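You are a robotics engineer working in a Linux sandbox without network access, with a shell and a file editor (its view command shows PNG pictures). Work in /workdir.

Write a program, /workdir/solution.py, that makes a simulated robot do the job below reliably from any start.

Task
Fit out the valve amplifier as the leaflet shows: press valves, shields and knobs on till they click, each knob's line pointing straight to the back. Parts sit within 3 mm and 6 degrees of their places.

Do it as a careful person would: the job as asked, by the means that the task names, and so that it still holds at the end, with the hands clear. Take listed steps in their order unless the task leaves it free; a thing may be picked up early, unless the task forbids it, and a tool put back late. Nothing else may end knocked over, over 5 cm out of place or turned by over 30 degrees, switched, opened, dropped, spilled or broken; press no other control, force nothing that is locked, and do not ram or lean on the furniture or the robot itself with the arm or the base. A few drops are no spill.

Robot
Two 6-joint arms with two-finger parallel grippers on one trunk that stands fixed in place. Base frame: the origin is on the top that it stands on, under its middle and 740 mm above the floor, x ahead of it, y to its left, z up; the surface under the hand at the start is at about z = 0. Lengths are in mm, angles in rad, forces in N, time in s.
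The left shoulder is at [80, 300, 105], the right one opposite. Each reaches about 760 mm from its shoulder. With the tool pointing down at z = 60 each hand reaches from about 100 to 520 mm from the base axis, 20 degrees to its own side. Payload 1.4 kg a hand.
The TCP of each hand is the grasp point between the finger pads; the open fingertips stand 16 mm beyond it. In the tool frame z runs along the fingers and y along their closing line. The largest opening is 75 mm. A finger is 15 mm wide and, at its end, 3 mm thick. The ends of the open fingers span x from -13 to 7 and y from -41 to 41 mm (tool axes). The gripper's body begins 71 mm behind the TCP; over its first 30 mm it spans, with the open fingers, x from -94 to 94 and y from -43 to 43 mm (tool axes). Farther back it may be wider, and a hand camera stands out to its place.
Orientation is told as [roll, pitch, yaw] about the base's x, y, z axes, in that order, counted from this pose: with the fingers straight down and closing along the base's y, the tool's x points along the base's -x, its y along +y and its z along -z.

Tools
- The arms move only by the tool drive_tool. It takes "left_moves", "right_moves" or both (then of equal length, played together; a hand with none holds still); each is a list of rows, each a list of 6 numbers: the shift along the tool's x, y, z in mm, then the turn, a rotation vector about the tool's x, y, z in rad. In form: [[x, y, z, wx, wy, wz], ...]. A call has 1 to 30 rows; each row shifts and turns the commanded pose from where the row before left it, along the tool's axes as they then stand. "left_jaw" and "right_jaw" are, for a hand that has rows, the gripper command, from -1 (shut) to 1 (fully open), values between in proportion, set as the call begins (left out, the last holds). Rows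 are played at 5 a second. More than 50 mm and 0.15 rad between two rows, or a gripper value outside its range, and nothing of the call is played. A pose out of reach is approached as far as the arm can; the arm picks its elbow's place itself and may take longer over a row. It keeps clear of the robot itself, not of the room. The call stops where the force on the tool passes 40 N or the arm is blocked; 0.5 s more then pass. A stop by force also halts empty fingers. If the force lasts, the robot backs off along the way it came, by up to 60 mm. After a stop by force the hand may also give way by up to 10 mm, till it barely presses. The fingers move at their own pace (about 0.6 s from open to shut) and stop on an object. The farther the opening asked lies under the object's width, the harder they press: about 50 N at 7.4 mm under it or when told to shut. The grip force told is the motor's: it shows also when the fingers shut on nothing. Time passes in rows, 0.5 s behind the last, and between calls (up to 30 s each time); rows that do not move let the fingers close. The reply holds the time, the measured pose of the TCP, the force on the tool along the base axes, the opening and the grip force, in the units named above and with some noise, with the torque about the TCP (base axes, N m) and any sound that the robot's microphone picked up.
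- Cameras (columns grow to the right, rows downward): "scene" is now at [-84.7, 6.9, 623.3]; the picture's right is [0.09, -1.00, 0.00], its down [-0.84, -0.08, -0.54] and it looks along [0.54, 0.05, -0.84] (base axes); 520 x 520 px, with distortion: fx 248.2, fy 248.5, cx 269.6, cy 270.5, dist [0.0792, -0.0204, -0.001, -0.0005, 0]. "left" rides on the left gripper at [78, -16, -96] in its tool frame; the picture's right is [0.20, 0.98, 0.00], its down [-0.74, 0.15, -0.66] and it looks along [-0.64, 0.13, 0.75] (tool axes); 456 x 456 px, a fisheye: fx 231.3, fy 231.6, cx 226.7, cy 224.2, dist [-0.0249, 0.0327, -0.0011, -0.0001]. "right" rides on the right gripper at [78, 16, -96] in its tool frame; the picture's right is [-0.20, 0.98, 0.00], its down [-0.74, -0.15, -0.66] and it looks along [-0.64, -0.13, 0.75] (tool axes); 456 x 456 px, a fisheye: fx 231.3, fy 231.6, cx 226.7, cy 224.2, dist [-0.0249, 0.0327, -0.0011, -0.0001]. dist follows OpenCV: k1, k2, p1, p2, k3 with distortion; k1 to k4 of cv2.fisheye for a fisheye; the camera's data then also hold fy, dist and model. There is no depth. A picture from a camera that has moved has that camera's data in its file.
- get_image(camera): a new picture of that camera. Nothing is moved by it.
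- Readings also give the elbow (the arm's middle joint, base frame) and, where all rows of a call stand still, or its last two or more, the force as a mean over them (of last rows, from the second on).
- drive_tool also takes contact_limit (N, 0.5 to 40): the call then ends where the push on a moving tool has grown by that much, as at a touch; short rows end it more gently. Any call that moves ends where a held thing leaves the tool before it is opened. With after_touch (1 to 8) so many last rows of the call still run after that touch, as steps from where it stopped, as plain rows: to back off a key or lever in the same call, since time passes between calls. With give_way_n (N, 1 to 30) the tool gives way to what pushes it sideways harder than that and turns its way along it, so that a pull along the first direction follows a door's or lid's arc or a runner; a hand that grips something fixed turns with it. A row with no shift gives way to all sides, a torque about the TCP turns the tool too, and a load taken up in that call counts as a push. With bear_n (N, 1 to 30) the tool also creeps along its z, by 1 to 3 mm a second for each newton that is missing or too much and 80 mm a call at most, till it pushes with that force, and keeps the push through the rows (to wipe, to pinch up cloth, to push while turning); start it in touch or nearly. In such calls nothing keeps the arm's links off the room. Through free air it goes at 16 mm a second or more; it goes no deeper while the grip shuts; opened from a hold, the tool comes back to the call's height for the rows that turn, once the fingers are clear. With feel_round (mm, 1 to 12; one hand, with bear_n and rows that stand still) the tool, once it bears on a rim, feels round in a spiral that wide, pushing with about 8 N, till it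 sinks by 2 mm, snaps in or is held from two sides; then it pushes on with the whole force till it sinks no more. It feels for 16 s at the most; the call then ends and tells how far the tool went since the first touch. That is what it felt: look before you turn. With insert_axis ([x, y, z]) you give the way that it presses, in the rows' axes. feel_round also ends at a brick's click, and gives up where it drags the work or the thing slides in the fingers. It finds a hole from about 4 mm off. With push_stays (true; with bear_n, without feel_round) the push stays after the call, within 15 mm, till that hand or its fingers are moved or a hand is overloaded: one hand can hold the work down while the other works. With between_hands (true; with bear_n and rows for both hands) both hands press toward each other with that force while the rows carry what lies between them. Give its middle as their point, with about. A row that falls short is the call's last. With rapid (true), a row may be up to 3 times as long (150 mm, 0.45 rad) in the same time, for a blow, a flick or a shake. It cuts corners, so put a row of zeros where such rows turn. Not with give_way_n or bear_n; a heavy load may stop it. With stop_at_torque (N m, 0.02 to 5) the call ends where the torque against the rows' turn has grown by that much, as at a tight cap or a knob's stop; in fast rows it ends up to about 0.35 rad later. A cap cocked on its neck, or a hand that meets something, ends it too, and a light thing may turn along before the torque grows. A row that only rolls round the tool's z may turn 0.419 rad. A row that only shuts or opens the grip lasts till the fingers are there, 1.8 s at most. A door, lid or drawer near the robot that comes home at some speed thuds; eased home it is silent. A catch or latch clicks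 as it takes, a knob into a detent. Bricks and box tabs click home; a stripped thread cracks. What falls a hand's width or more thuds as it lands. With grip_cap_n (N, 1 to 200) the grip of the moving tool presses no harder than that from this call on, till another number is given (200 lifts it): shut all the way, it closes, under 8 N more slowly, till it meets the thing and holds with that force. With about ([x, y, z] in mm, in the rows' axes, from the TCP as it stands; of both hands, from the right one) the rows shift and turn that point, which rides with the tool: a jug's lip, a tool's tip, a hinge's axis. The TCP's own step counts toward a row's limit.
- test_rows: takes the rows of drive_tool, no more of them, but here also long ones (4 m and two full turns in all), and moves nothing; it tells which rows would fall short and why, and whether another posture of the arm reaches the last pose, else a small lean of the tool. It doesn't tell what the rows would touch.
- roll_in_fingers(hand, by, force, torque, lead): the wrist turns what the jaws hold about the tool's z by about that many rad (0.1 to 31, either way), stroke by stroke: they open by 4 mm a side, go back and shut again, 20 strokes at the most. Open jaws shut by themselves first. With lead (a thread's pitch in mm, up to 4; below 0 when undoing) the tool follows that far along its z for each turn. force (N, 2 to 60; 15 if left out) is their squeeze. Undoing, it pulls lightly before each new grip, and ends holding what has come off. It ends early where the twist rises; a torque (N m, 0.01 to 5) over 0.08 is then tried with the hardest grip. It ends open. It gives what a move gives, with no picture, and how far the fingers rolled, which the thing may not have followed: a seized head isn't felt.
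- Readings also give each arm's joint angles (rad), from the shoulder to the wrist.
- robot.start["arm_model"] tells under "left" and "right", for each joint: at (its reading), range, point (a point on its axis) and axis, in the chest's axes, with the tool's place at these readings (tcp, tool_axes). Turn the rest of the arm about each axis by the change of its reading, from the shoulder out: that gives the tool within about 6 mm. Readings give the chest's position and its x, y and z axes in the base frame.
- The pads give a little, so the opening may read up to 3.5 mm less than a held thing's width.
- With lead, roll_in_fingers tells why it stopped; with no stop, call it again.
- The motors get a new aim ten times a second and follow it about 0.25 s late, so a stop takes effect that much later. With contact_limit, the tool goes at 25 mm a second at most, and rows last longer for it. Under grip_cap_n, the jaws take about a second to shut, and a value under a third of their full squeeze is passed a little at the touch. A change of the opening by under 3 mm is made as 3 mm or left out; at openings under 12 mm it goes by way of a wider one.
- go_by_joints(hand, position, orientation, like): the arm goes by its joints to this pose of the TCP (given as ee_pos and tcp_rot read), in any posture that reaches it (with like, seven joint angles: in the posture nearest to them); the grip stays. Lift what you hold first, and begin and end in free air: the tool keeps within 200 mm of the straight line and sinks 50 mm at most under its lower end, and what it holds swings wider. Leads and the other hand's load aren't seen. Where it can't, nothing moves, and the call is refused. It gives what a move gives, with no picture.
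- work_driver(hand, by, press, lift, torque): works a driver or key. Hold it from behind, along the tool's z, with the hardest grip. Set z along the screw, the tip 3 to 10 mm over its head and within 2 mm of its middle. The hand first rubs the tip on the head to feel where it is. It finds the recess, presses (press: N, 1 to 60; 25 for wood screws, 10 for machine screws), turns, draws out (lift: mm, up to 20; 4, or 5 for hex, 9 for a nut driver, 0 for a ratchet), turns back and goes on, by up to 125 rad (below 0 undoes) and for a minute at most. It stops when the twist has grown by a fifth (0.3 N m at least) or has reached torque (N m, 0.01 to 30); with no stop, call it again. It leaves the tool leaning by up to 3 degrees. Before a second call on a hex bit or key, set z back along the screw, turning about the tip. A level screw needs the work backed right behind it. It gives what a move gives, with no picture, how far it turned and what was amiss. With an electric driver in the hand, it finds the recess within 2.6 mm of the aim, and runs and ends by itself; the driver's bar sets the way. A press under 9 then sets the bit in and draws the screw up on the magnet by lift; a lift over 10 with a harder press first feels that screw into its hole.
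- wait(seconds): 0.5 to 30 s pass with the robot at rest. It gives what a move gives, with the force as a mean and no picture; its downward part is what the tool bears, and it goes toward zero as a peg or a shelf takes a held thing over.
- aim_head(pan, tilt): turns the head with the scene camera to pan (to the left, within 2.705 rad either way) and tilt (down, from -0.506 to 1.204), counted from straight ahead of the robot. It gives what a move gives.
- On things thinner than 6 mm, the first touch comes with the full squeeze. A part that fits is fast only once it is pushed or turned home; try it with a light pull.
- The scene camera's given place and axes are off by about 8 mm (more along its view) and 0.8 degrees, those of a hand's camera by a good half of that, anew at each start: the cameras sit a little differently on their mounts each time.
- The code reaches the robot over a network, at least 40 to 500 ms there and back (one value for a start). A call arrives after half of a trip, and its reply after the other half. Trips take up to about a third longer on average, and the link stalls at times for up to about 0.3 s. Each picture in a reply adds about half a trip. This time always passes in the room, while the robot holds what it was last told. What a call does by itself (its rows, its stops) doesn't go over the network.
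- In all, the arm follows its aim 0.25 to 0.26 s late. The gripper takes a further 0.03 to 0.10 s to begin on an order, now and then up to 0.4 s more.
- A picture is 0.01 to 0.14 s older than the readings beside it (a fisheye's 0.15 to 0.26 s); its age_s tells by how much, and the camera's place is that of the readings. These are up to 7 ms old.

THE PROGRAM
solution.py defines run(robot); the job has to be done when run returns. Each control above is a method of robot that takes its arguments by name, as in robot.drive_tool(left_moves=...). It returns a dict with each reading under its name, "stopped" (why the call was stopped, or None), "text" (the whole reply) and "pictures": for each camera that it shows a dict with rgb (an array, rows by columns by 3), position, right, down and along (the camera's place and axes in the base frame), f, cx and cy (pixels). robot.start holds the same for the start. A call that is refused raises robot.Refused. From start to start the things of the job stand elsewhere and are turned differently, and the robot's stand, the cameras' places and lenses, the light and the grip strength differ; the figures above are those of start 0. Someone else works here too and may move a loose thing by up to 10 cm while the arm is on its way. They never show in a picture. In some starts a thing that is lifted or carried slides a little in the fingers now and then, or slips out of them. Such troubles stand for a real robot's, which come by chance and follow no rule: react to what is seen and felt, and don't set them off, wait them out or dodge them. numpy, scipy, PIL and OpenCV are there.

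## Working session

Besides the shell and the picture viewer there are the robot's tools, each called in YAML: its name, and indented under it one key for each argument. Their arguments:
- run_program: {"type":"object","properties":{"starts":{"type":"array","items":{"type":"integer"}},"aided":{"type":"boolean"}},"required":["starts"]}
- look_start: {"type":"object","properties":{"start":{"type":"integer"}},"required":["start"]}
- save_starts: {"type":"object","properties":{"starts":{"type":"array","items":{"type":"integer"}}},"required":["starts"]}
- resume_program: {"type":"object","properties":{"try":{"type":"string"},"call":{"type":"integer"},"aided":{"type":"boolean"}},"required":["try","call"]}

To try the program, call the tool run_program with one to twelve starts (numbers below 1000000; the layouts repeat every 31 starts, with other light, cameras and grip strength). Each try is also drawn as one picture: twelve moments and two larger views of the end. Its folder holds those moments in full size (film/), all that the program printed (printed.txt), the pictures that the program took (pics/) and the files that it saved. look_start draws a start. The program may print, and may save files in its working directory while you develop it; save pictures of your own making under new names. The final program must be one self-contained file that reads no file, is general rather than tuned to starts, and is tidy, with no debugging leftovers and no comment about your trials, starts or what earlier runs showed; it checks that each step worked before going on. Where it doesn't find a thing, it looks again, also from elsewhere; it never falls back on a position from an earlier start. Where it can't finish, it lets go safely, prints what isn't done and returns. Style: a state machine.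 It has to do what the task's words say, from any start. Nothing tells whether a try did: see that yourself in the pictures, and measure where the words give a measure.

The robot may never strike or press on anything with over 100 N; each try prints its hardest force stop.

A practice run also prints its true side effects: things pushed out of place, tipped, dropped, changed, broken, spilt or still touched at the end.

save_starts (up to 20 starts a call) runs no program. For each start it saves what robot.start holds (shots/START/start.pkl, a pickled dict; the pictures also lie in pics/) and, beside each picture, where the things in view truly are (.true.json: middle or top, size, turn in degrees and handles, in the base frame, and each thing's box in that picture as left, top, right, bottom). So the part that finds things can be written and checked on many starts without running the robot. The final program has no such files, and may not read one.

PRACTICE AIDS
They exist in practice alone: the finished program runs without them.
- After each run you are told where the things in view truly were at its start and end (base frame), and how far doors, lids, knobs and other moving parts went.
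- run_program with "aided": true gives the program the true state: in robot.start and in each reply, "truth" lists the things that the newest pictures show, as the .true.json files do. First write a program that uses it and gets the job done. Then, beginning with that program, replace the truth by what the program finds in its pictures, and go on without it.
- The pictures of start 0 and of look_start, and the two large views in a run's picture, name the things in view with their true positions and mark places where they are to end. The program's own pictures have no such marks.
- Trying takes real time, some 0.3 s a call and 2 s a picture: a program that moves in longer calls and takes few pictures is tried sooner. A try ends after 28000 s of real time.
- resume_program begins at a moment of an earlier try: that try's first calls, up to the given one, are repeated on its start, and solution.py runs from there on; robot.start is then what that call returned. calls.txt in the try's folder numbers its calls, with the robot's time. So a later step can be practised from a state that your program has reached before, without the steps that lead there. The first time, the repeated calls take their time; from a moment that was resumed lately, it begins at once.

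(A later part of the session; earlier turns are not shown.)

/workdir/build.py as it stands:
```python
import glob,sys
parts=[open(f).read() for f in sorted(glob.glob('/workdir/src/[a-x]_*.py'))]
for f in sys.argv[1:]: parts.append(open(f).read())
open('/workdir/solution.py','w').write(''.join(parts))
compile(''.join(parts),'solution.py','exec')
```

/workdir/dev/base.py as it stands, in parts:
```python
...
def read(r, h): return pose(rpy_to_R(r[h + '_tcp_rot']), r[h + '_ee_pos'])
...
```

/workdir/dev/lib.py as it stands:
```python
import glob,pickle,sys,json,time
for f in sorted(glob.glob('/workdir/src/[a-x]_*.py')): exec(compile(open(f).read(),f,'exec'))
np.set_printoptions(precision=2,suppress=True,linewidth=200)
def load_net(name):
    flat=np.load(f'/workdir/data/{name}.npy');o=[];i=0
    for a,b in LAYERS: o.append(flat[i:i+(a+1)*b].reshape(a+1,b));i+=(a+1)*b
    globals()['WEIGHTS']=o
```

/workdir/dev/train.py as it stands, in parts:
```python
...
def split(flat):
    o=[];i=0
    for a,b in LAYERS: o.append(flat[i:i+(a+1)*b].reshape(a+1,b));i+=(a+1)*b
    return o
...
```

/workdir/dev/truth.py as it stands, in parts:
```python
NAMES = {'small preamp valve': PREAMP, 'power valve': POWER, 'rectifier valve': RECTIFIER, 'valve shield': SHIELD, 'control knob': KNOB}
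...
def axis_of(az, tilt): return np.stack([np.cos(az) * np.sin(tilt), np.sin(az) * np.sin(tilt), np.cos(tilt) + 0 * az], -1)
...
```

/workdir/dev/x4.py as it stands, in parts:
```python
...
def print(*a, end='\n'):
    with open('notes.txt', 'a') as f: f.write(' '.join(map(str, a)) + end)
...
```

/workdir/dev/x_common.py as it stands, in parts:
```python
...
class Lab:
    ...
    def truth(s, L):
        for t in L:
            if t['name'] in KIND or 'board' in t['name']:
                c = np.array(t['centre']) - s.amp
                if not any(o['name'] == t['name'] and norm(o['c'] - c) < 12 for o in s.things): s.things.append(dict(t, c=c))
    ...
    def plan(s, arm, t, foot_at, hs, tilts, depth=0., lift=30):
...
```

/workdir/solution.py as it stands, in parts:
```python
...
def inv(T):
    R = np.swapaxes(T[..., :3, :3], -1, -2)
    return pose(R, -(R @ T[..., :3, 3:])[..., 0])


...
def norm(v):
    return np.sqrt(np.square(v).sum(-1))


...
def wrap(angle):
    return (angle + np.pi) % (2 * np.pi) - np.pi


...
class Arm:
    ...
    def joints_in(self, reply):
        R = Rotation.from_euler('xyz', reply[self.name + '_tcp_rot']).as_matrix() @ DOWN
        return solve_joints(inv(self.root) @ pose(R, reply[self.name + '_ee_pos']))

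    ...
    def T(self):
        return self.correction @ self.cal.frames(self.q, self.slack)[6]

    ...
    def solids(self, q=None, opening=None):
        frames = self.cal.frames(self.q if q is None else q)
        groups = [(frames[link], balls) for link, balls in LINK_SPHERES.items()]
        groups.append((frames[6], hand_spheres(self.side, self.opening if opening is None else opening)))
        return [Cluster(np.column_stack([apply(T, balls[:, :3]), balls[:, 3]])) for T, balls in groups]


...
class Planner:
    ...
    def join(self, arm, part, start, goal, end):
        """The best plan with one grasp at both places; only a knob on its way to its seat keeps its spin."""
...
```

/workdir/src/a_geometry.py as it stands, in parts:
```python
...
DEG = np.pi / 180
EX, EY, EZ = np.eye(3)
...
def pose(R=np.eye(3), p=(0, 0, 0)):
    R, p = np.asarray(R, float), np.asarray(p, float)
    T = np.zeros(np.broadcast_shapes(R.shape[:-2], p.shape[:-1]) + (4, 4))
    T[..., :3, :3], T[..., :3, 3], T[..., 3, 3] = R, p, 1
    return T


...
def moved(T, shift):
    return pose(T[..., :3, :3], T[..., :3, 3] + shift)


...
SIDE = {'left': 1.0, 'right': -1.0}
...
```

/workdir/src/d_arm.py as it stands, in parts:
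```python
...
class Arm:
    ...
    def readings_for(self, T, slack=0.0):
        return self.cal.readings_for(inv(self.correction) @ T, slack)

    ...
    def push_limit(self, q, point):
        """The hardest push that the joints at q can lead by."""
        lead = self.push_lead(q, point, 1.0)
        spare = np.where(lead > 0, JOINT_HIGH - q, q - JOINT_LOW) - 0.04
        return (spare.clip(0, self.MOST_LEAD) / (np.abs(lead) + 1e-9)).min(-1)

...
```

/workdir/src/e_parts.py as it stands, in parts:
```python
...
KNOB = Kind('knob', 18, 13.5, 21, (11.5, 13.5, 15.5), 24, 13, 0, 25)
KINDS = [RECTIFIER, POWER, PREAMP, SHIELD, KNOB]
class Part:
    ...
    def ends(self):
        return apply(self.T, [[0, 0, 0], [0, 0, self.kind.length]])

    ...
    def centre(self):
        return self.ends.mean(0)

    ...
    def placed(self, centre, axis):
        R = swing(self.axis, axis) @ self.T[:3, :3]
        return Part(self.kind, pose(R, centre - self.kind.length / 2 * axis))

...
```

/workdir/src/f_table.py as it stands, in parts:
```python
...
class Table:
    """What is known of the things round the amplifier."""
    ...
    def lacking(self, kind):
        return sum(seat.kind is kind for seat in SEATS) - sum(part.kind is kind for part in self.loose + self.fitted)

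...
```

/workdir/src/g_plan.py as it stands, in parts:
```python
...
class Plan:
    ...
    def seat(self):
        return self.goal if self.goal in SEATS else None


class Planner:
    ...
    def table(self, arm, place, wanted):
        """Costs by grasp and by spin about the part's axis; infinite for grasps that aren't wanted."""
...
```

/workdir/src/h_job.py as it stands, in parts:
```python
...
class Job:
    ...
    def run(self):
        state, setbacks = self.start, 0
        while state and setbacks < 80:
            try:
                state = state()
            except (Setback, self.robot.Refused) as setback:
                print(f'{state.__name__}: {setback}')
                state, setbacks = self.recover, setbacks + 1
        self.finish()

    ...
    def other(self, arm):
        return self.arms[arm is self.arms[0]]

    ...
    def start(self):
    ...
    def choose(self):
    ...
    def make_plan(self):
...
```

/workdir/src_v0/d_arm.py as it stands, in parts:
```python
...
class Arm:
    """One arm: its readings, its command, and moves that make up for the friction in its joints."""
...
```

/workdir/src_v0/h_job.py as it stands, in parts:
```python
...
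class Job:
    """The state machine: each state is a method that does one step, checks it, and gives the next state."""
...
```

```bash
cd /workdir; cat > dev/t_plan.py <<'E'
import os;os.environ['OPENBLAS_NUM_THREADS']='1'
exec(open('dev/lib.py').read()); exec(open('dev/truth.py').read())
class R:
    def __init__(s,st): s.start=st
st=pickle.load(open(f'shots/0/start.pkl','rb'))
def setup(i):
    amp,boards,parts=pickle.load(open(f'data/found_start{i}.pkl','rb'));j=Job(R(st));j.table=Table(pose(p=amp));j.arms=[Arm(j.robot,h,pose(p=amp)) for h in SIDE];j.table.boards=boards;j.table.loose=[Part(KINDS[k],T) for k,T in parts]
    for p in j.table.loose:
        if i==0 and p.kind is KNOB and p.centre[0]<-90: p.T=p.placed(np.array([-104,-330,12.]),axis_of(float(os.environ.get('AZ',0))*DEG,98*DEG)).T
    return j
phi=lambda g:int(round(np.arctan2(-g[2,0],-g[2,2])/DEG))
if __name__=='__main__':
  for i in map(int,sys.argv[1:]):
    j=setup(i);out=f'{i}:';T0=time.time()
    for n in range(30):
        t0=time.time()
        if j.choose()!=j.inspect: break
        try: j.make_plan()
        except Setback: out+=f' [{j.part.kind.name[:3]} {j.part.centre.round()} NONE {time.time()-t0:.0f}s]';continue
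        p=j.plan;k=p.part.kind;j.table.loose.remove(p.part);weak=p.seat and p.arm.push_limit(p.arm.readings_for(p.goal_tool),p.seat.ends[0])<k.snap-3
        out+=f" {k.name[:3]}{'L'*int(p.part.tilt>.1)}({p.arm.name[0]}{p.cost:.0f}@{phi(p.grasp)}"+(' weak' if weak else '' if p.seat else f' rest{p.goal.tilt/DEG:.0f} {time.time()-t0:.0f}s')+(' narrow' if p.opening<k.width+10 else '')+')'
        if weak: j.table.loose.append(Part(k,moved(p.seat.T,6*EZ)))
        elif p.seat: j.table.fitted.append(p.seat)
        else: j.table.loose.append(Part(k,p.goal.T) if k is not KNOB or p.goal.tilt>1 else p.goal.placed(p.goal.centre*[1,1,0]+9*EZ,EZ))
    print(out,len(j.table.fitted),f'{time.time()-T0:.0f}s',flush=True)
E
(python3 dev/t_plan.py 0 1 10 12 13 17 > /tmp/f1 2>&1 &  python3 dev/t_plan.py 19 23 26 28 4 8 > /tmp/f2 2>&1; wait); cat /tmp/f1 /tmp/f2
```

```text
0: rec(l6@15) pow(l6@15) pow(l6@15) pre(l6@15) pre(l5@23) pre(l6@7) shiL(r21@68 weak) shi(l7@15) shiL(r21@68 weak) shi(l7@15) shiL(r27@120 rest90 5s) shiL(l21@-45 weak) shi(r8@15) kno(r7@15) kno(r7@15) kno(r7@15) knoL(r16@75 rest30 1s) kno(r8@0) 13 104s
1: rec(l6@15) pow(l6@15) pow(l6@15) pre(l6@15) preL(l12@68) preL(l17@-90 rest90 2s) preL(r12@60) shi(r8@30) shiL(r19@52 weak) shi(l7@15) shiL(r16@60 rest0 4s) shi(r8@15) kno(r6@7) kno(r7@15) kno(r7@15) kno(r7@0) 13 81s
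10: rec(l6@15) pow(l6@23) powL(l23@105 rest90 11s) powL(l18@52) pre(l6@30) pre(l5@23) preL(l15@60) shi(r7@23) shiL(r25@98 rest90 2s) shiL(r20@68 weak) shi(r7@15) shiL(r26@82 rest90 4s) shiL(r21@60 weak) shi(r7@15) kno(r7@7) kno(r7@7) kno(r7@0) knoL(r8@-7) 13 101s
12: rec(l6@15) pow(l6@15) pow(l6@15) pre(l6@15) pre(l6@23) preL(l18@-90 rest90 2s) preL(r12@60) shi(r8@30) shi(r6@23) shiL(r22@68 weak) shi(r8@15) kno(r6@0) kno(r6@15) kno(r7@15) kno(r7@7) 13 73s
13: rec(l6@15) pow(l6@15) pow(l6@15) pre(l6@15) pre(l5@23) preL(l11@60) shi(r8@30) shi(r7@23) shi(r7@15) kno(r6@7) kno(r7@15) kno(r7@15) kno(r7@15) 13 67s
17: rec(l6@15) pow(l6@23) pow(l6@23) pre(l6@30) preL(l11@60) preL(r20@112 rest90 5s) preL(r11@68) shi(r7@23) shiL(r19@52 weak) shi(r7@15) shiL(r28@112 rest90 3s) shiL(r21@68 weak) shi(r7@15) kno(r7@7) kno(r7@0) kno(r7@15) kno(r18@-23) 13 65s
19: rec(l6@15) pow(l6@23) pow(l6@23) pre(l6@30) pre(l5@23) pre(l6@0) shi(r7@23) shiL(r20@52 weak) shi(r7@15) shiL(r21@68 weak) shi(r7@15) kno(r6@7) kno(r7@0) kno(r7@7) kno(r7@0) 13 105s
23: rec(l6@15) pow(l6@23) pow(l6@23) pre(l6@30) pre(l6@23) preL(r22@112 rest90 3s) preL(r13@68) shiL(r20@-38 weak) shi(l8@15) shiL(r26@98 rest90 2s) shiL(l21@68 weak) shi(r7@15) shiL(r27@-90 rest90 3s) shiL(r14@60 rest0 5s) shi(r6@15) kno(r6@7) kno(r7@0) kno(r7@7) kno(r6@0) 13 102s
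26: rec(l5@15) pow(l6@30) pow(l6@23) pre(l6@30) pre(l6@23) preL(l13@52) shiL(r19@-45 weak) shi(r8@15) shiL(r27@-90 rest90 3s) shiL(r13@-52 rest0 4s) shi(r7@15) 8 82s
28: rec(l6@15) pow(l6@15) pow(l6@15) pre(l6@15) pre(l5@23) pre(l6@7) shi(r8@30) shiL(r21@60 weak) shi(l7@15) shiL(r22@68 weak) shi(r8@15) kno(r7@15) kno(r7@15) kno(r7@7) knoL(r7@-7) 13 82s
4: rec(l6@15) pow(l6@23) pow(l6@23) pre(l6@30) pre(l5@23) preL(l12@68) shi(r8@23) shiL(r21@-45 weak) shi(r7@15) shiL(r28@120 rest90 2s) shiL(r23@68 weak) shi(r7@15) kno(r6@7) knoL(r7@0) kno(r7@15) kno(r7@15) 13 68s
8: rec(l6@15) pow(l6@23) pow(l6@23) pre(l6@30) preL(l9@45) preL(l11@68) shiL(r23@68 weak) shi(l8@15) shiL(r26@105 rest90 3s) shiL(l21@68 weak) shi(r7@15) shiL(r25@90 rest90 3s) shiL(l20@-45 weak) shi(r7@15) kno(r6@7) kno(r7@15) kno(r7@7) kno(r7@0) 13 66s
```

```bash
cd /workdir; cat > dev/embed.py <<'E'
exec(open('dev/lib.py').read());load_net(sys.argv[1]);levels=float(sys.argv[2]);Q=[];scales=[]
for W in WEIGHTS:
    s=float(f'{max(W[1:].std()/(levels if len(W)==289 else 4*levels),np.abs(W).max()/127):.3g}');scales.append(s);Q.append(np.round(W/s).clip(-127,127).astype(np.int8).ravel())
c=zlib.compressobj(9,zlib.DEFLATED,15,9,zlib.Z_HUFFMAN_ONLY);t=base64.b85encode(c.compress(np.concatenate(Q).tobytes())+c.flush()).decode()
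open('src/w_weights.py','w').write('''

# ---------------------------------------------------------------- the network's weights

def unpack_weights(scales, text):
    """A matrix for each layer, with the biases in its first row; they are kept as whole multiples of its scale."""
    numbers = np.frombuffer(zlib.decompress(base64.b85decode(text)), np.int8).astype(np.float32)
    pieces = np.split(numbers, np.cumsum([(inputs + 1) * outputs for inputs, outputs in LAYERS]))
    return [scale * piece.reshape(-1, outputs) for scale, piece, (_, outputs) in zip(scales, pieces, LAYERS)]


WEIGHTS = unpack_weights(
    ['''+', '.join(map(str,scales[:len(scales)//2]))+',\n     '+', '.join(map(str,scales[len(scales)//2:]))+'],\n'+'\n'.join(f"    '{t[i:i+124]}'" for i in range(0,len(t),124))+')\n');print(len(t))
E
python3 dev/embed.py net0 6
cat > dev/spy.py <<'E'


import pickle, time, traceback
np.set_printoptions(precision=1, suppress=True, linewidth=200)
_print = print
def print(*a, end='\n'):
    with open('notes.txt', 'a') as f: f.write(' '.join(map(str, a)) + end)
class Spy(Job):
    def __init__(s, robot):
        super().__init__(robot); s.file = open('log.pkl', 'wb'); s.tag = ''; s.last = {}; s.now = 0; s.f = 0
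        s.rng = np.random.default_rng(int(abs(robot.start['pictures']['scene']['position'][0]) * 1000))
        get, drive, look, push = robot.get_image, robot.drive_tool, Arm.look, Arm.push
        def get_image(camera): s.last = get(camera=camera); return s.last
        def drive_tool(**k):
            r = drive(**k); s.now = r['time_s']
            if r['stopped'] or 'out of reach' in r['text'] or 'thud' in r['text'] or 'crack' in r['text']:
                a = s.arms['right_moves' in k]
                print(f'\n  !! {s.tag} t={s.now}', a.name, 'q', np.round(a.joints_in(r), 2).tolist(), 'F', r[a.name + '_ft_force'], 'f', round(s.f), '|', ' / '.join(l for l in r['text'].split('\n') if not l.startswith(('left_', 'right_', 'chest', 'head', 'time')))[:330])
            return r
        def look_(a, pushing=False):
            v = look(a, pushing); s.log(v, pushing); return v
        def push_(a, T, p, f):
            s.f = f; push(a, T, p, f)
            if a.clicked: print(f' SNAP {f:.0f}', end='')
        robot.get_image, robot.drive_tool, Arm.look, Arm.push = get_image, drive_tool, look_, push_
        for name in 'start calibrate survey choose inspect make_plan pick lift carry align press retry release leave put_down review recover'.split():
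            def state(name=name, f=getattr(s, name)):
                s.tag = name; r = f(); getattr(s, 'after_' + name, lambda: 0)(); return r
            state.__name__ = name; setattr(s, name, state)
    def after_start(s):
        w = s.arms[0].root @ inv(s.arms[0].cal.base); s.amp = np.round((w[:3, 3] - [35, 0, 0]) / 50) * 50 + [35, 0, 0]; s.truths = []
    def log(s, v, pushing):
        if 'truth' not in s.last: return
        s.truths = [t for t in s.last['truth'] if t['name'] in NAMES] + s.truths[:600]; o = s.other(v.arm)
        pic = dict(s.last['pictures'][v.arm.name]); rgb = pic.pop('rgb')
        jpg = cv2.imencode('.jpg', np.asarray(rgb), [cv2.IMWRITE_JPEG_QUALITY, 96, cv2.IMWRITE_JPEG_SAMPLING_FACTOR, cv2.IMWRITE_JPEG_SAMPLING_FACTOR_444])[1].tobytes()
        pickle.dump(dict(pic=pic, jpg=jpg, T=v.T, tool=v.tool, cam=v.arm.name, tag=s.tag, truth=s.last['truth'], patches=v.patches, amp=s.amp, q=v.arm.q, pushing=pushing, time=s.now, opening=v.arm.opening,
            others=np.concatenate([np.column_stack([c.points, c.radii * f]) for c, f in zip(o.solids(), (.8, .8, .8, .8, 1))]).astype('f'), loose=[(KINDS.index(p.kind), p.T) for p in s.table.loose],
            held=(s.held.kind.name, s.held.T, s.plan.arm.name, s.plan.arm.T) if s.held else None), s.file); s.file.flush()
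    def error(s, p, n=40):
        L = [t for t in getattr(s, 'truths', [])[:n] if NAMES[t['name']] is p.kind]
        if not L: return np.zeros(3), '?'
        D = [norm(t['centre'] - s.amp - p.centre) for t in L]; t = L[next(i for i, d in enumerate(D) if d < min(D) + 12)]; d = p.centre - t['centre'] + s.amp
        return d, f"{d} t{p.tilt / DEG:.0f}/{t['tilt']}" + (f" y{wrap(np.arctan2(p.T[1, 0], p.T[0, 0]) - (t['yaw'] + 90) * DEG) / DEG:.0f}" if p.kind is KNOB else '')
    def after_survey(s):
        print(f'\nSURVEY t={s.now:.0f} found', len(s.table.loose), 'lacking', [s.table.lacking(k) for k in KINDS], [(p.kind.name, p.centre, s.error(p, 600)[1]) for p in s.table.loose if norm(s.error(p, 600)[0]) > 4], end='')
    def after_inspect(s): print(f'\n{s.now:.0f}', s.part.kind.name[:6], s.part.centre.round(), 'err', s.error(s.part)[1], end='')
    def after_make_plan(s):
        p = s.plan; g = p.grasp; print(f' {p.arm.name[0]}{p.cost:.0f}@{np.arctan2(-g[2, 0], -g[2, 2]) / DEG:.0f}', 'seat' if p.seat else f'rest{p.goal.tilt / DEG:.0f}', end='')
    def after_pick(s): print(f' w{s.plan.arm.opening:.0f}', '' if s.watcher or not s.plan.seat else 'NOWATCH', end='')
    def measure_held(s, *a):
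        old = s.held; s.seen = super().measure_held(*a); d = norm(old.ends - s.held.ends).max()
        if d > 4: print(f' (shift {d:.0f} {s.tag})', end='')
        return s.seen
    def after_align(s): print(' | al', s.error(s.seen)[1], end='')
    def after_retry(s): print(' RETRY', end='')
    def after_leave(s): print(' LEFT', s.error(s.table.loose[-1])[1], end='')
    def after_put_down(s): print(' PUT', s.error(s.table.loose[-1])[1], end='')
    def after_release(s): print(' =>', s.error(s.plan.seat, 14)[1], end='')
    def after_review(s): print(f'\nREVIEW t={s.now:.0f}', [s.error(p, 60)[1] for p in s.table.fitted if p.kind is KNOB or norm(s.error(p, 60)[0]) > 1.8])
def run(robot):
    try: Spy(robot).run()
    except Exception: print(traceback.format_exc()); _print('CRASH')
E
sed -i "s/print(f'{state.__name__}: {setback}')/print(f'Setback in {state.__name__}: {setback}')/" src/h_job.py
head -1 dev/truth.py > dev/names.py; python3 build.py dev/names.py dev/spy.py; wc solution.py
```

```text
58449
  2258  11525 152491 solution.py
```

run_program:
  starts: [44,41]
  aided: true

```text
start 44: the program ran to its end; ended at 11360 s after 7648 calls; force stops 0; side effects: none; picture: runs/020_start44/film.png
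truly, at the start (base frame, mm): small preamp valve middle [251.0, 338.0, 39.0], turned -88.0 degrees; small preamp valve middle [253.0, 276.0, 39.0], turned -88.0 degrees; valve shield middle [327.0, -183.0, 40.0], turned -90.0 degrees; valve shield middle [327.0, -245.0, 40.0], turned -90.0 degrees; valve shield middle [327.0, -307.0, 40.0], turned -90.0 degrees; power valve middle [321.0, 340.0, 53.0], turned -88.0 degrees; power valve middle [323.0, 278.0, 53.0], turned -88.0 degrees; rectifier valve middle [319.0, 402.0, 55.0], turned -88.0 degrees; control knob middle [269.0, -192.0, 18.0], turned 75.0 degrees; control knob middle [173.0, -266.0, 9.0], turned -42.0 degrees; control knob middle [255.0, -268.0, 18.0], turned -90.0 degrees; control knob middle [255.0, -314.0, 18.0], turned -90.0 degrees; red patch plug middle [444.0, -365.0, 7.0], turned -90.0 degrees; red patch plug middle [444.0, -405.0, 7.0], turned -90.0 degrees; red patch lead middle [329.0, -385.0, 3.0]; valve board middle [279.0, 339.0, 11.0], turned -88.0 degrees
truly, at the end (base frame, mm): small preamp valve middle [254.0, 88.0, 64.0], turned -34.0 degrees; small preamp valve middle [239.0, 9.0, 64.0], turned -23.0 degrees; small preamp valve middle [285.0, -6.0, 84.0], turned -90.0 degrees; valve shield middle [255.0, 52.0, 72.0], turned -88.0 degrees; valve shield middle [262.0, 2.0, 68.0], turned -23.0 degrees; valve shield middle [316.0, 34.0, 84.0], turned -114.0 degrees; power valve middle [341.0, 50.0, 98.0], turned -168.0 degrees; power valve middle [341.0, -5.0, 98.0], turned 122.0 degrees; rectifier valve middle [341.0, 105.0, 100.0], turned 167.0 degrees; control knob middle [69.0, -140.0, 9.0], turned -87.0 degrees; control knob middle [173.0, -266.0, 9.0], turned -42.0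 degrees; control knob middle [225.0, 85.0, 66.0], turned -92.0 degrees; control knob middle [87.0, 41.0, 9.0], turned -117.0 degrees; blue patch lead middle [329.0, -455.0, 3.0]; red patch lead middle [329.0, -385.0, 3.0]; valve board middle [280.0, 339.0, 11.0], turned -88.0 degrees

start 41: the program did not end by itself; ended at 545 s after 285 calls; force stops 0; side effects: none; picture: runs/020_start41/film.png
truly, at the start (base frame, mm): small preamp valve middle [257.0, 307.0, 39.0], turned -90.0 degrees; small preamp valve middle [257.0, 245.0, 39.0], turned -90.0 degrees; small preamp valve middle [131.0, 302.0, 10.0], turned -169.0 degrees; valve shield middle [335.0, -278.0, 23.0], turned -84.0 degrees; valve shield middle [327.0, -345.0, 40.0], turned -90.0 degrees; valve shield middle [374.0, -398.0, 21.0], turned -58.0 degrees; power valve middle [327.0, 245.0, 53.0], turned -90.0 degrees; power valve middle [199.0, 257.0, 22.0], turned -173.0 degrees; rectifier valve middle [327.0, 307.0, 55.0], turned -90.0 degrees; control knob middle [255.0, -276.0, 18.0], turned -90.0 degrees; control knob middle [280.0, -322.0, 18.0], turned -61.0 degrees; control knob middle [255.0, -368.0, 18.0], turned -90.0 degrees; valve board middle [285.0, 245.0, 11.0], turned -90.0 degrees; knob board middle [285.0, -345.0, 5.0], turned -90.0 degrees; red patch plug middle [444.0, -465.0, 7.0], turned -90.0 degrees; red patch lead middle [329.0, -485.0, 3.0]
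truly, at the end (base frame, mm): small preamp valve middle [257.0, 307.0, 39.0], turned -90.0 degrees; small preamp valve middle [257.0, 245.0, 39.0], turned -90.0 degrees; small preamp valve middle [131.0, 302.0, 10.0], turned -169.0 degrees; valve shield middle [335.0, -278.0, 23.0], turned -84.0 degrees; valve shield middle [327.0, -345.0, 40.0], turned -90.0 degrees; valve shield middle [374.0, -398.0, 21.0], turned -58.0 degrees; power valve middle [327.0, 245.0, 53.0], turned -90.0 degrees; power valve middle [199.0, 257.0, 22.0], turned -173.0 degrees; rectifier valve middle [327.0, 307.0, 55.0], turned -90.0 degrees; control knob middle [255.0, -276.0, 18.0], turned -90.0 degrees; control knob middle [280.0, -322.0, 18.0], turned -61.0 degrees; control knob middle [255.0, -368.0, 18.0], turned -90.0 degrees; control knob middle [169.0, -372.0, 9.0], turned 59.0 degrees; red patch lead middle [329.0, -485.0, 3.0]; blue patch lead middle [329.0, -555.0, 3.0]; knob board middle [285.0, -345.0, 5.0], turned -90.0 degrees
```

```bash
cd /workdir; cut -c1-420 runs/020_start41/notes.txt; tail -5 runs/020_start41/printed.txt; echo; wc runs/020_start44/notes.txt; head -30 runs/020_start44/notes.txt | cut -c1-500
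```

```text
  214  5182 25010 runs/020_start44/notes.txt

SURVEY t=533 found 13 lacking [0, 0, 0, 0, 0] []
563 rectif [ 35. 353.  54.] err [ 0.9  1.1 -1.5] t0/0 l6@15 seat w34  (shift 5 lift) (shift 5 align) | al [ 1.1 -2.3 -1. ] t1/2 SNAP 22 => [ 0. -1.  0.] t0/1the power valve is gone from its place

678 power  [ 39. 228.  52.] err [ 0.6  0.5 -1.5] t0/0
SURVEY t=711 found 12 lacking [0, 0, 0, 0, 0] []
729 power  [ 39. 229.  52.] err [ 1.1  0.6 -1.5] t0/0 l6@15 seat w28  | al [-0.   2.1  0.4] t2/2 SNAP 22 => [0. 0. 0.] t0/1
831 power  [ 35. 291.  52.] err [-0.6  0.8 -1.5] t0/0 l6@15 seat w28  (shift 5 lift) (shift 5 align) | al [ 0.2 -0.2  0. ] t2/5 RETRY | al [ 0.1  0.3 -0.7] t1/5 SNAP 22 => [ 1. -2.  0.] t0/4
956 preamp [-32. 227.  38.] err [ 0.   1.4 -1. ] t0/0 l6@15 seat w20  | al [ 1.4  0.1 -0.9] t1/4 SNAP 16 => [1. 0. 0.] t0/2
1066 preamp [-34. 289.  38.] err [-1.3  1.1 -1. ] t0/0 l5@23 seat w20  (shift 6 lift) (shift 4 align) | al [2.3 0.8 1. ] t1/11 RETRY | al [2.6 0.5 0.2] t0/11 (shift 4 press) (shift 4 retry) RETRY | al [ 2.9  1.  -0.7] t1/8 SNAP 16 => [ 2. -1. -1.] t0/6
1244 preamp [-147.  349.   11.] err [-0.7  0.6  0.5] t90/91 l11@60 seat w20  | al [-0.8 -0.4 -0.9] t2/2 (shift 5 press) SNAP 16 => [0. 0. 0.] t0/1
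1346 shield [  40. -357.   40.] err [-2.1  0.5  0. ] t0/0 r8@30 seat w27  (shift 5 align) | al [-0.3  0.5 -1.6] t3/3 LEFT [-0.8  1.1 -0.9] t4/3
1536 shield [ 2. 56. 95.] err [-0.7  0.4  3. ] t3/2 l8@-7 seat (shift 5 pick) w27  (shift 4 align) | al [-0.2  0.5 -0.4] t3/7 (shift 16 retry) RETRY
  !! align t=1703.8 left q [-0.68, 0.01, 0.26, 1.34, -0.4, 2.03] F [-2.8, 4.0, -0.3] f 34 | left hand out of reach, approached as far as the arm can: row 14 (row 14: joint 6 at its end (1 is at the shoulder); short by 3.0 mm and 0.017 rad) / left joints allow a turn about the tool's z of: [0.0, -4.363] / heard: pop
Setback in align: the left arm was stopped: out of reach

  !! lift t=1708.0 left q [-0.69, 0.03, 0.17, 1.41, -0.6, 2.05] F [-3.8, 2.4, -2.3] f 34 | left hand out of reach, approached as far as the arm can: row 6 (row 6: joint 6 at its end (1 is at the shoulder); short by 4.0 mm and 0.017 rad) / left joints allow a turn about the tool's z of: [0.0, -4.363]
Setback in lift: the left arm was stopped: out of reach

  !! lift t=1712.5 left q [-0.69, 0.05, 0.03, 1.53, -0.71, 2.05] F [-4.1, 2.5, -3.3] f 34 | left hand out of reach, approached as far as the arm can: row 8 (row 8: joint 4, 6 at its end (1 is at the shoulder); short by 4.0 mm and 0.0 rad) / left joints allow a turn about the tool's z of: [0.0, -0.698]
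Setback in lift: the left arm was stopped: out of reach

  !! lift t=1715.7 left q [-0.69, 0.05, 0.03, 1.52, -0.81, 2.05] F [-3.1, 2.7, -3.8] f 34 | left hand out of reach, approached as far as the arm can: row 1 (row 1: joint 4, 6 at its end (1 is at the shoulder); short by 4.0 mm and 0.0 rad) / left joints allow a turn about the tool's z of: [0.0, -0.698]
Setback in lift: the left arm was stopped: out of reach

  !! lift t=1718.8 left q [-0.69, 0.05, 0.01, 1.53, -0.91, 2.06] F [-3.3, 2.0, -3.6] f 34 | left hand out of reach, approached as far as the arm can: row 1 (row 1: joint 4, 6 at its end (1 is at the shoulder); short by 5.0 mm and 0.0 rad) / left joints allow a turn about the tool's z of: [0.0, -0.698]
Setback in lift: the left arm was stopped: out of reach

  !! lift t=1722.0 left q [-0.7, 0.05, -0.01, 1.54, -1.0, 2.06] F [-3.4, 1.9, -3.2] f 34 | left hand out of reach, approached as far as the arm can: row 1 (row 1: joint 4, 6 at its end (1 is at the shoulder); short by 4.0 mm and 0.017 rad) / left joints allow a turn about the tool's z of: [0.0, -0.698]
Setback in lift: the left arm was stopped: out of reachcut: runs/020_start41/notes.txt: No such file or directory
```

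```bash
cd /workdir; for d in runs/019_* runs/020_*; do echo $d $(ls -l --time-style=+%H:%M $d | awk 'NR>1{printf "%s@%s ",$7,$6}') calls $(wc -l < $d/calls.txt) pics $(grep -c get_image $d/calls.txt); done; cat runs/020_start41/printed.txt | tail; tail -3 runs/020_start41/calls.txt | cut -c1-200; ls -l --time-style=+%H:%M runs/020_start44/pics | sed -n '2p;$p';  ls -l --time-style=+%H:%M runs/020_start41/pics | sed -n '2p;$p'
```

```text
runs/019_start0 calls.txt@00:00 film@16:19 film.png@00:00 notes.txt@16:18 pics@16:18 printed.txt@16:09 solution.py@16:09 calls 689 pics 195
runs/019_start1 calls.txt@00:00 film@16:20 film.png@00:00 notes.txt@16:20 pics@16:20 printed.txt@16:09 solution.py@16:09 calls 813 pics 209
runs/019_start12 calls.txt@00:00 film@16:21 film.png@00:00 notes.txt@16:21 pics@16:21 printed.txt@16:09 solution.py@16:09 calls 812 pics 202
runs/019_start17 calls.txt@00:00 film@16:21 film.png@00:00 notes.txt@16:20 pics@16:20 printed.txt@16:09 solution.py@16:09 calls 704 pics 173
runs/019_start19 calls.txt@00:00 film@16:21 film.png@00:00 notes.txt@16:21 pics@16:21 printed.txt@16:09 solution.py@16:09 calls 759 pics 183
runs/019_start2 calls.txt@00:00 film@16:10 film.png@00:00 notes.txt@16:10 pics@16:10 printed.txt@16:09 solution.py@16:09 calls 51 pics 13
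runs/019_start23 calls.txt@00:00 film@16:20 film.png@00:00 notes.txt@16:20 pics@16:20 printed.txt@16:09 solution.py@16:09 calls 782 pics 205
runs/019_start26 calls.txt@00:00 film@16:19 film.png@00:00 notes.txt@16:19 pics@16:19 printed.txt@16:09 solution.py@16:09 calls 736 pics 199
runs/019_start28 calls.txt@00:00 film@16:22 film.png@00:00 notes.txt@16:22 pics@16:22 printed.txt@16:09 solution.py@16:09 calls 894 pics 236
runs/019_start4 calls.txt@00:00 film@16:28 film.png@00:00 notes.txt@16:27 pics@16:27 printed.txt@16:09 solution.py@16:09 calls 1289 pics 305
runs/019_start8 calls.txt@00:00 film@16:18 film.png@00:00 notes.txt@16:18 pics@16:18 printed.txt@16:09 solution.py@16:09 calls 637 pics 177
runs/019_start9 calls.txt@00:00 film@16:10 film.png@00:00 notes.txt@16:10 pics@16:10 printed.txt@16:09 solution.py@16:09 calls 100 pics 26
runs/020_start41 calls.txt@00:00 film@17:52 film.png@00:00 log.pkl@17:52 pics@17:52 printed.txt@17:48 solution.py@17:48 calls 285 pics 82
runs/020_start44 calls.txt@00:00 film@19:50 film.png@00:00 log.pkl@19:46 notes.txt@19:46 pics@19:46 printed.txt@17:48 solution.py@17:48 calls 7647 pics 2225
283 541.1 s test_rows
284 545.1 s drive_tool
285 545.2 s get_image
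-rw-r--r-- 1 agent agent    274 00:00 000_left.json
-rw-r--r-- 1 agent agent 292584 00:00 991_right.png
-rw-r--r-- 1 agent agent    272 00:00 000_left.json
-rw-r--r-- 1 agent agent 349860 00:00 326_right.png
```

```bash
cd /workdir; tail -n +31 runs/020_start44/notes.txt | grep -v '^$' | grep -v '!!' | cut -c1-260 | uniq -c | head -90
```

```text
      1 Setback in lift: the left arm was stopped: out of reach
      1 Setback in recover: the left arm was stopped: out of reach
      1 1761 shield [  41. -294.   40.] err [-0.5  0.7  0. ] t0/0 r8@30 seat w27  (shift 5 lift) (shift 9 align) | al [-0.6  0.7  0.2] t3/2
      1  RETRY (shift 4 align) | al [-1.9 -1.1 -0.7] t2/1
      1  (shift 7 retry) RETRY | al [-0.3 -0.6  0.2] t1/2 LEFT [ 0.4 -0.2 -0.8] t0/2
      1 2050 shield [-8. 50. 95.] err [1.3 3.2 5.8] t21/16 l7@15 seat w27  (shift 7 lift) (shift 16 lift) (shift 12 align) (shift 6 align) | al [-3.3 -0.5  3. ] t3/3 RETRY | al [-1.4 -0.8  1.9] t3/3 RETRY | al [-3.4 -1.1  2.7] t3/2 RETRY | al [-4.9 -0.2  2.6] t2/2
      1 Setback in retry: the shield has slipped from the fingers
      1 2416 shield [  42. -234.   40.] err [ 0.1 -0.8  0. ] t0/0 r7@23 seat w27  (shift 5 lift) (shift 8 align) (shift 4 align) | al [-2.2 -1.7  1.1] t5/5
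      1  (shift 6 retry) RETRY | al [-5.7 -2.3  1.6] t1/2
      1  RETRY
      1 Setback in align: the right arm was stopped: out of reach
      1 Setback in lift: row 1 steps farther than a row can; nothing moved
      1 Setback in lift: the right arm was stopped: out of reach
      1  (shift 5 lift)
      4 Setback in lift: the right arm was stopped: out of reach
      1 Setback in recover: the right arm was stopped: out of reach
      1 SURVEY t=2799 found 7 lacking [0, 0, 0, 0, 0] [('shield', array([23.6, 65.9, 89.5]), '[-2.4 -1.1  3.5] t10/5')]
      1 2822 shield [-64.  -6.  70.] err [ 0.2 -0.2  1.5] t90/90 r27@-90 rest90 w26  (shift 5 lift) PUT [ -4.3   1.9 -21.1] t91/88
      1 2897 shield [-182. -134.   14.] err [-0.8  0.8  0. ] t90/90 r20@-45 seat w26  (shift 14 lift) (shift 6 lift) (shift 9 align) | al [ 0.3 -0.8  0.9] t3/2 LEFT [-0.3 -1.4 -1. ] t3/2
      1 3055 shield [ 1. 54. 88.] err [ 0.6 -0.8 -0.1] t1/0 l8@23 seat w26  (shift 14 lift) (shift 11 align) (shift 4 align) | al [-7.4  0.4  3.7] t1/1 RETRY | al [-7.4  1.1  3.6] t2/1 RETRY | al [-6.6  1.   2.9] t1/2 RETRY | al [-7.6  1.2  3.7] t1/3 (shift 8 retry) R
      1 3506 shield [ 0.  1. 92.] err [0.  0.8 3.9] t1/0 l7@15 seat w27  (shift 5 align) | al [-4.  -1.4  0.6] t1/5 (shift 9 retry) RETRY | al [-2.7  0.5 -0.7] t2/2 RETRY | al [-3.6 -1.5 -0.3] t2/1 RETRY | al [-2.4  0.  -1.3] t1/1 RETRY | al [-1.7 -0.8 -0.7] t2/2 RETR
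      1  (shift 9 lift) | al [-5.5 -0.3  1.6] t2/2 RETRY | al [-2.6 -0.6  0.8] t2/2 RETRY | al [ 2.   0.6 -0.5] t1/7 RETRY | al [ 1.9  0.3 -0.3] t2/4 RETRY | al [ 1.9  0.4 -0.4] t2/7 RETRY | al [ 2.  -0.3  0. ] t2/7 RETRY | al [ 0.4 -0.2 -0.7] t1/4 RETRY | al [-0.  -0
      1 4790 shield [-2. -3. 95.] err [1.9 0.1 0.8] t4/9
      1 SURVEY t=4822 found 7 lacking [0, 0, 0, 0, 0] [('shield', array([23.6, 65.9, 89.5]), '[-3.4 -3.1  4.5] t10/0')]
      1 4856 shield [ -24. -139.   69.] err [-0.2 -0.7  0.7] t89/90 r26@-105 rest90 w27  (shift 5 lift) (shift 10 put_down) PUT [ -1.2   0.6 -21.5] t90/85
      1 4925 shield [-214. -185.   14.] err [ 2.8 -0.7 -0. ] t90/90 r25@90 rest90 w26  PUT [  2.2   1.6 -14.3] t91/85the shield is gone from its place
      1 4989 shield [-194.  -56.   19.] err [1.2 5.6 4.7] t91/90
      1 SURVEY t=5033 found 7 lacking [0, 0, 0, 0, 0] [('shield', array([23.6, 65.9, 89.5]), '[-3.4 -3.1  4.5] t10/0')]
      1 5073 shield [-196.  -63.   14.] err [-1.1 -1.3  0. ] t90/90 r21@-52 seat w27  (shift 6 lift) (shift 7 align) | al [ 0.7  1.2 -5.9] t2/11 LEFT [ 2.   0.7 -7.7] t5/15the shield is gone from its place
      1 5266 shield [ -1.   3. 108.] err [23.  -4.3 27.3] t5/75
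      1 SURVEY t=5296 found 7 lacking [0, 0, 0, 0, 0] [('shield', array([23.6, 65.9, 89.5]), '[-3.4 -3.1  4.5] t10/0'), ('shield', array([-20.3,   5.6,  80.2]), '[ 3.7 -1.4 -0.8] t105/75')]
      1 5319 shield [26. 67. 88.] err [-1.3 -1.5  3.1] t3/0 l19@23 seat w26  (shift 6 lift)Setback in carry: there is no clear way for the left arm
      1 Setback in align: the left arm was stopped: stopped in row 1 (left hand): the held thing left the tool; the commanded pose is now the measured one
      1 the shield is gone from its place
      1 5424 shield [ 27. -16.  82.] err [-3.2  0.5 -1.4] t59/62
      1 SURVEY t=5464 found 7 lacking [0, 0, 0, 0, 0] [('shield', array([-20.3,   5.6,  80.2]), '[4.7 0.6 0.2] t105/78')]the shield is gone from its place
      1 5490 shield [-20.   6.  80.] err [4.7 0.6 0.2] t105/78
      1 SURVEY t=5525 found 7 lacking [0, 0, 0, 0, 0] [('shield', array([-23.4,   6.2,  84. ]), '[1.6 1.2 4. ] t102/78')]
      1 5546 shield [-22. -40.  79.] err [ 0.6 -0.5 -0.3] t116/114Setback in make_plan: no grasp reaches the shield
      1 the shield is gone from its place
      1 5578 shield [ 29. -15.  81.] err [-1.5  1.9 -1.9] t115/62
      1 SURVEY t=5613 found 7 lacking [0, 0, 0, 0, 0] [('shield', array([-23.4,   6.2,  84. ]), '[1.6 1.2 4. ] t102/78'), ('shield', array([ 27.1, -16. ,  79. ]), '[-2.9  1.  -4. ] t60/62')]the shield is gone from its place
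      1 5639 shield [-23.   6.  84.] err [1.6 1.2 4. ] t102/78
      1 SURVEY t=5672 found 7 lacking [0, 0, 0, 0, 0] [('shield', array([ 27.1, -16. ,  79. ]), '[-2.9  1.  -4. ] t60/62')]the shield is gone from its place
      1 5698 shield [-25.   5.  81.] err [-0.1 -0.2  1. ] t78/78
      1 SURVEY t=5739 found 7 lacking [0, 0, 0, 0, 0] [('shield', array([ 27.1, -16. ,  79. ]), '[-2.9  1.  -4. ] t60/62')]the shield is gone from its place
      1 5773 shield [-26.   5.  81.] err [-1.2  0.4  0.8] t76/78
      1 SURVEY t=5810 found 7 lacking [0, 0, 0, 0, 0] [('shield', array([ 27.1, -16. ,  79. ]), '[-2.9  1.  -4. ] t60/62')]the shield is gone from its place
      1 5834 shield [ 27. -16.  79.] err [-2.9  1.  -4. ] t60/62
      1 SURVEY t=5884 found 7 lacking [0, 0, 0, 0, 0] []the shield is gone from its place
      1 5924 shield [-25.   6.  81.] err [-0.   0.9  1.3] t101/78
      1 SURVEY t=5955 found 7 lacking [0, 0, 0, 0, 0] []
      1 5977 shield [ 29. -17.  82.] err [-1.   0.2 -0.8] t60/62Setback in make_plan: no grasp reaches the shield
      1 the shield is gone from its place
      1 6001 shield [-22.   4.  82.] err [ 2.7 -1.4  2.4] t101/78
      1 SURVEY t=6032 found 7 lacking [0, 0, 0, 0, 0] []
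      1 6054 knob [ -28. -362.   15.] err [ 2.   2.  -2.7] t14/0 y0 r8@15 seat w20  PUT [  2.6  -2.9 -24.9] t4/23 y-15
      1 6132 knob [ -30. -318.   18.] err [ 0.2  0.  -0. ] t0/0 y1 r7@15 seat w20 NOWATCH (shift 7 lift) PUT [  0.2  -4.2 -26.8] t3/18 y3
      1 6188 knob [-192. -187.    9.] err [ 0.9  0.1 -0. ] t0/0 y1 r7@15 seat w20 NOWATCH PUT [  1.2  -0.4 -18.6] t2/14 y12
      1 6252 knob [ -16. -239.   18.] err [-0.1  2.6 -0. ] t0/0 y13 r8@23 seat w20  PUT [ -1.8   5.3 -29.7] t1/20 y27
      1 6322 knob [-202. -196.    9.] err [ 2.  -0.4 -0. ] t0/0 y-2 r6@15 seat w20 NOWATCH (shift 4 lift) PUT [  4.4  -0.2 -26.1] t0/9 y-5
      1 6383 knob [-125. -228.    9.] err [ 1.  -0.2  0. ] t0/0 y1 r6@15 seat w20 NOWATCH PUT [ -2.5   6.5 -24.3] t30/18 y-5
      1 6462 knob [-148. -159.    9.] err [-1.1  1.  -0. ] t0/0 y-0 r7@15 seat w20 NOWATCH (shift 4 lift) PUT [  0.9   3.2 -27.6] t31/30 y13
      1 6543 knob [-220.   19.    8.] err [-0.5 -0.2 -0.8] t18/0 y-1 l7@7 seat w22  PUT [ -1.8   7.6 -26.9] t30/26 y10
      1 6629 knob [-172.  -45.    9.] err [-0.7 -0.4 -0. ] t0/0 y1 l7@-0 seat w20 NOWATCH | al [ 0.4 -0.4  1. ] t2/9 y5 RETRY | al [ 0.3 -0.5  0.4] t2/8 y4 RETRY | al [ 0.5 -0.2  0.7] t2/9 y5 RETRY | al [ 0.7 -0.6  0.9] t2/8 y3 RETRY | al [ 0.4 -0.4  1. ] t2/9 y4 RETR
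      2 Setback in carry: there is no clear way for the left arm
      1  PUT [  0.9  -0.1 -25.3] t30/22 y0
      1 7092 knob [ 193. -344.    9.] err [0.8 0.4 0. ] t0/0 y3 r9@23 seat w20  PUT [  2.6   8.7 -32. ] t0/15 y5
      1 7162 knob [-111. -318.    7.] err [ 1.  -2.3 -2.1] t15/0 y-1 r7@-0 seatSetback in pick: there is no clear way for the right arm
      1 7207 knob [-215. -190.    9.] err [ 1.  -0.3 -0. ] t0/0 y-1 r6@15 seatSetback in pick: there is no clear way for the right arm
      1 7255 knob [152. 257.   9.] err [1.2 0.5 0. ] t0/0 y-0 l9@23 seat w20  (shift 5 align) (shift 4 align) | al [0.4 1.  3.7] t4/3 y20 RETRY | al [-0.2  0.7  1.6] t2/7 y7 RETRY | al [ 0.3 -0.5  0.8] t2/11 y6 RETRY | al [ 0.6 -0.4  0.2] t1/12 y9 RETRY | al [0.4 0.4 
      1  | al [ 1.8 -1.1  0.6] t1/8 y7 RETRY | al [ 1.7 -1.4 -0.2] t1/8 y9 RETRY | al [ 0.8 -0.6  1.1] t1/6 y5 RETRY | al [ 1.9 -0.8 -0.7] t1/7 y8 RETRY | al [ 2.  -0.9 -0.4] t3/8 y7 RETRY | al [ 1.8 -1.4  0.1] t2/8 y6 RETRY | al [ 1.8 -1.  -0.2] t4/7 y5 RETRY | al [ 
      1  | al [ 1.3 -0.8  0.7] t3/5 y4 RETRY | al [ 0.9 -0.7  1. ] t4/6 y5 RETRY | al [ 1.3 -0.8  0.5] t2/9 y6 RETRY | al [ 1.2 -1.4 -0.6] t3/9 y9 RETRY | al [ 1.6 -0.2  1.6] t2/6 y7 RETRY | al [ 1.  -0.   1.1] t3/6 y4 RETRY | al [ 1.2 -0.7  0.5] t1/6 y6 RETRY | al [ 
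      1  PUT [  1.    1.2 -17.2] t1/8 y6
      1 9096 knob [104. 339.   9.] err [ 0.6  1.4 -0. ] t0/0 y1 l8@23 seatSetback in pick: the fingers closed to 0 mm on the knob
      1 9173 knob [-182.   52.    9.] err [ 0.7  0.7 -0. ] t0/0 y0 l7@15 seat w20  | al [-0.8  1.6  1.9] t2/6 y-1 SNAP 31 => [0. 0. 0.] t0/0 y2
      1 9317 knob [-115. -316.    9.] err [-2.7 -0.3 -0. ] t0/0 y-1 r6@7 seatSetback in pick: there is no clear way for the right arm
      1 9360 knob [-218. -190.    9.] err [-1.9 -0.2 -0. ] t0/0 y1 r7@15 seatSetback in pick: there is no clear way for the right arm
      1 9396 knob [ 89. 356.   9.] err [ 0.3  0.4 -0. ] t0/0 y-1 l9@-0 seatSetback in pick: the fingers closed to 0 mm on the knob
      1 9451 knob [-114. -317.    9.] err [-1.8 -1.5 -0. ] t0/0 y0 r6@7 seatSetback in pick: there is no clear way for the right arm
      1 9496 knob [-217. -190.    9.] err [-1.4 -0.  -0. ] t0/0 y0 r7@15 seatSetback in pick: there is no clear way for the right arm
      1 9529 knob [ 89. 358.   9.] err [ 0.2  2.1 -0. ] t0/0 y-4 l9@-0 seat w20  PUT [  1.   -1.4 -25.9] t30/24 y-8
      1 9610 knob [146. 246.   9.] err [ 1.3 -0.4 -0. ] t0/0 y1 l10@23 seat w20  (shift 7 align) | al [-0.2  0.4  0.8] t3/1 y0 RETRY | al [-2.4  0.3  0.6] t1/2 y0 RETRY | al [-2.1  0.3  1.1] t2/0 y-0 RETRY | al [-1.8  0.7  0.9] t1/2 y-1 RETRY | al [-0.5  0.6  0.2] t4/
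      1  (shift 9 put_down) PUT [-7.7  1.6 -5.5] t29/23 y7
      3 Setback in inspect: the left arm was stopped: out of reach
      1 10454 knob [-113. -313.    9.] err [-0.9  2.6  0. ] t0/0 y-1 r6@7 seatSetback in pick: there is no clear way for the right arm
      1 10496 knob [-216. -190.    9.] err [-0.5  0.2  0. ] t0/0 y-2 r7@15 seatSetback in pick: there is no clear way for the right arm
      1 10549 knob [-219.   91.    9.] err [-0.7 -0.  -0. ] t0/0 y-1 l8@23 seatSetback in pick: there is no clear way for the left arm
      1 10588 knob [-112. -316.    9.] err [ 0.1 -0.2 -0. ] t0/0 y-1 r6@7 seatSetback in pick: there is no clear way for the right arm
      1 10632 knob [-217. -190.   11.] err [-1.2  0.4  2.5] t22/0 y5 r6@15 seatSetback in pick: there is no clear way for the right arm
```

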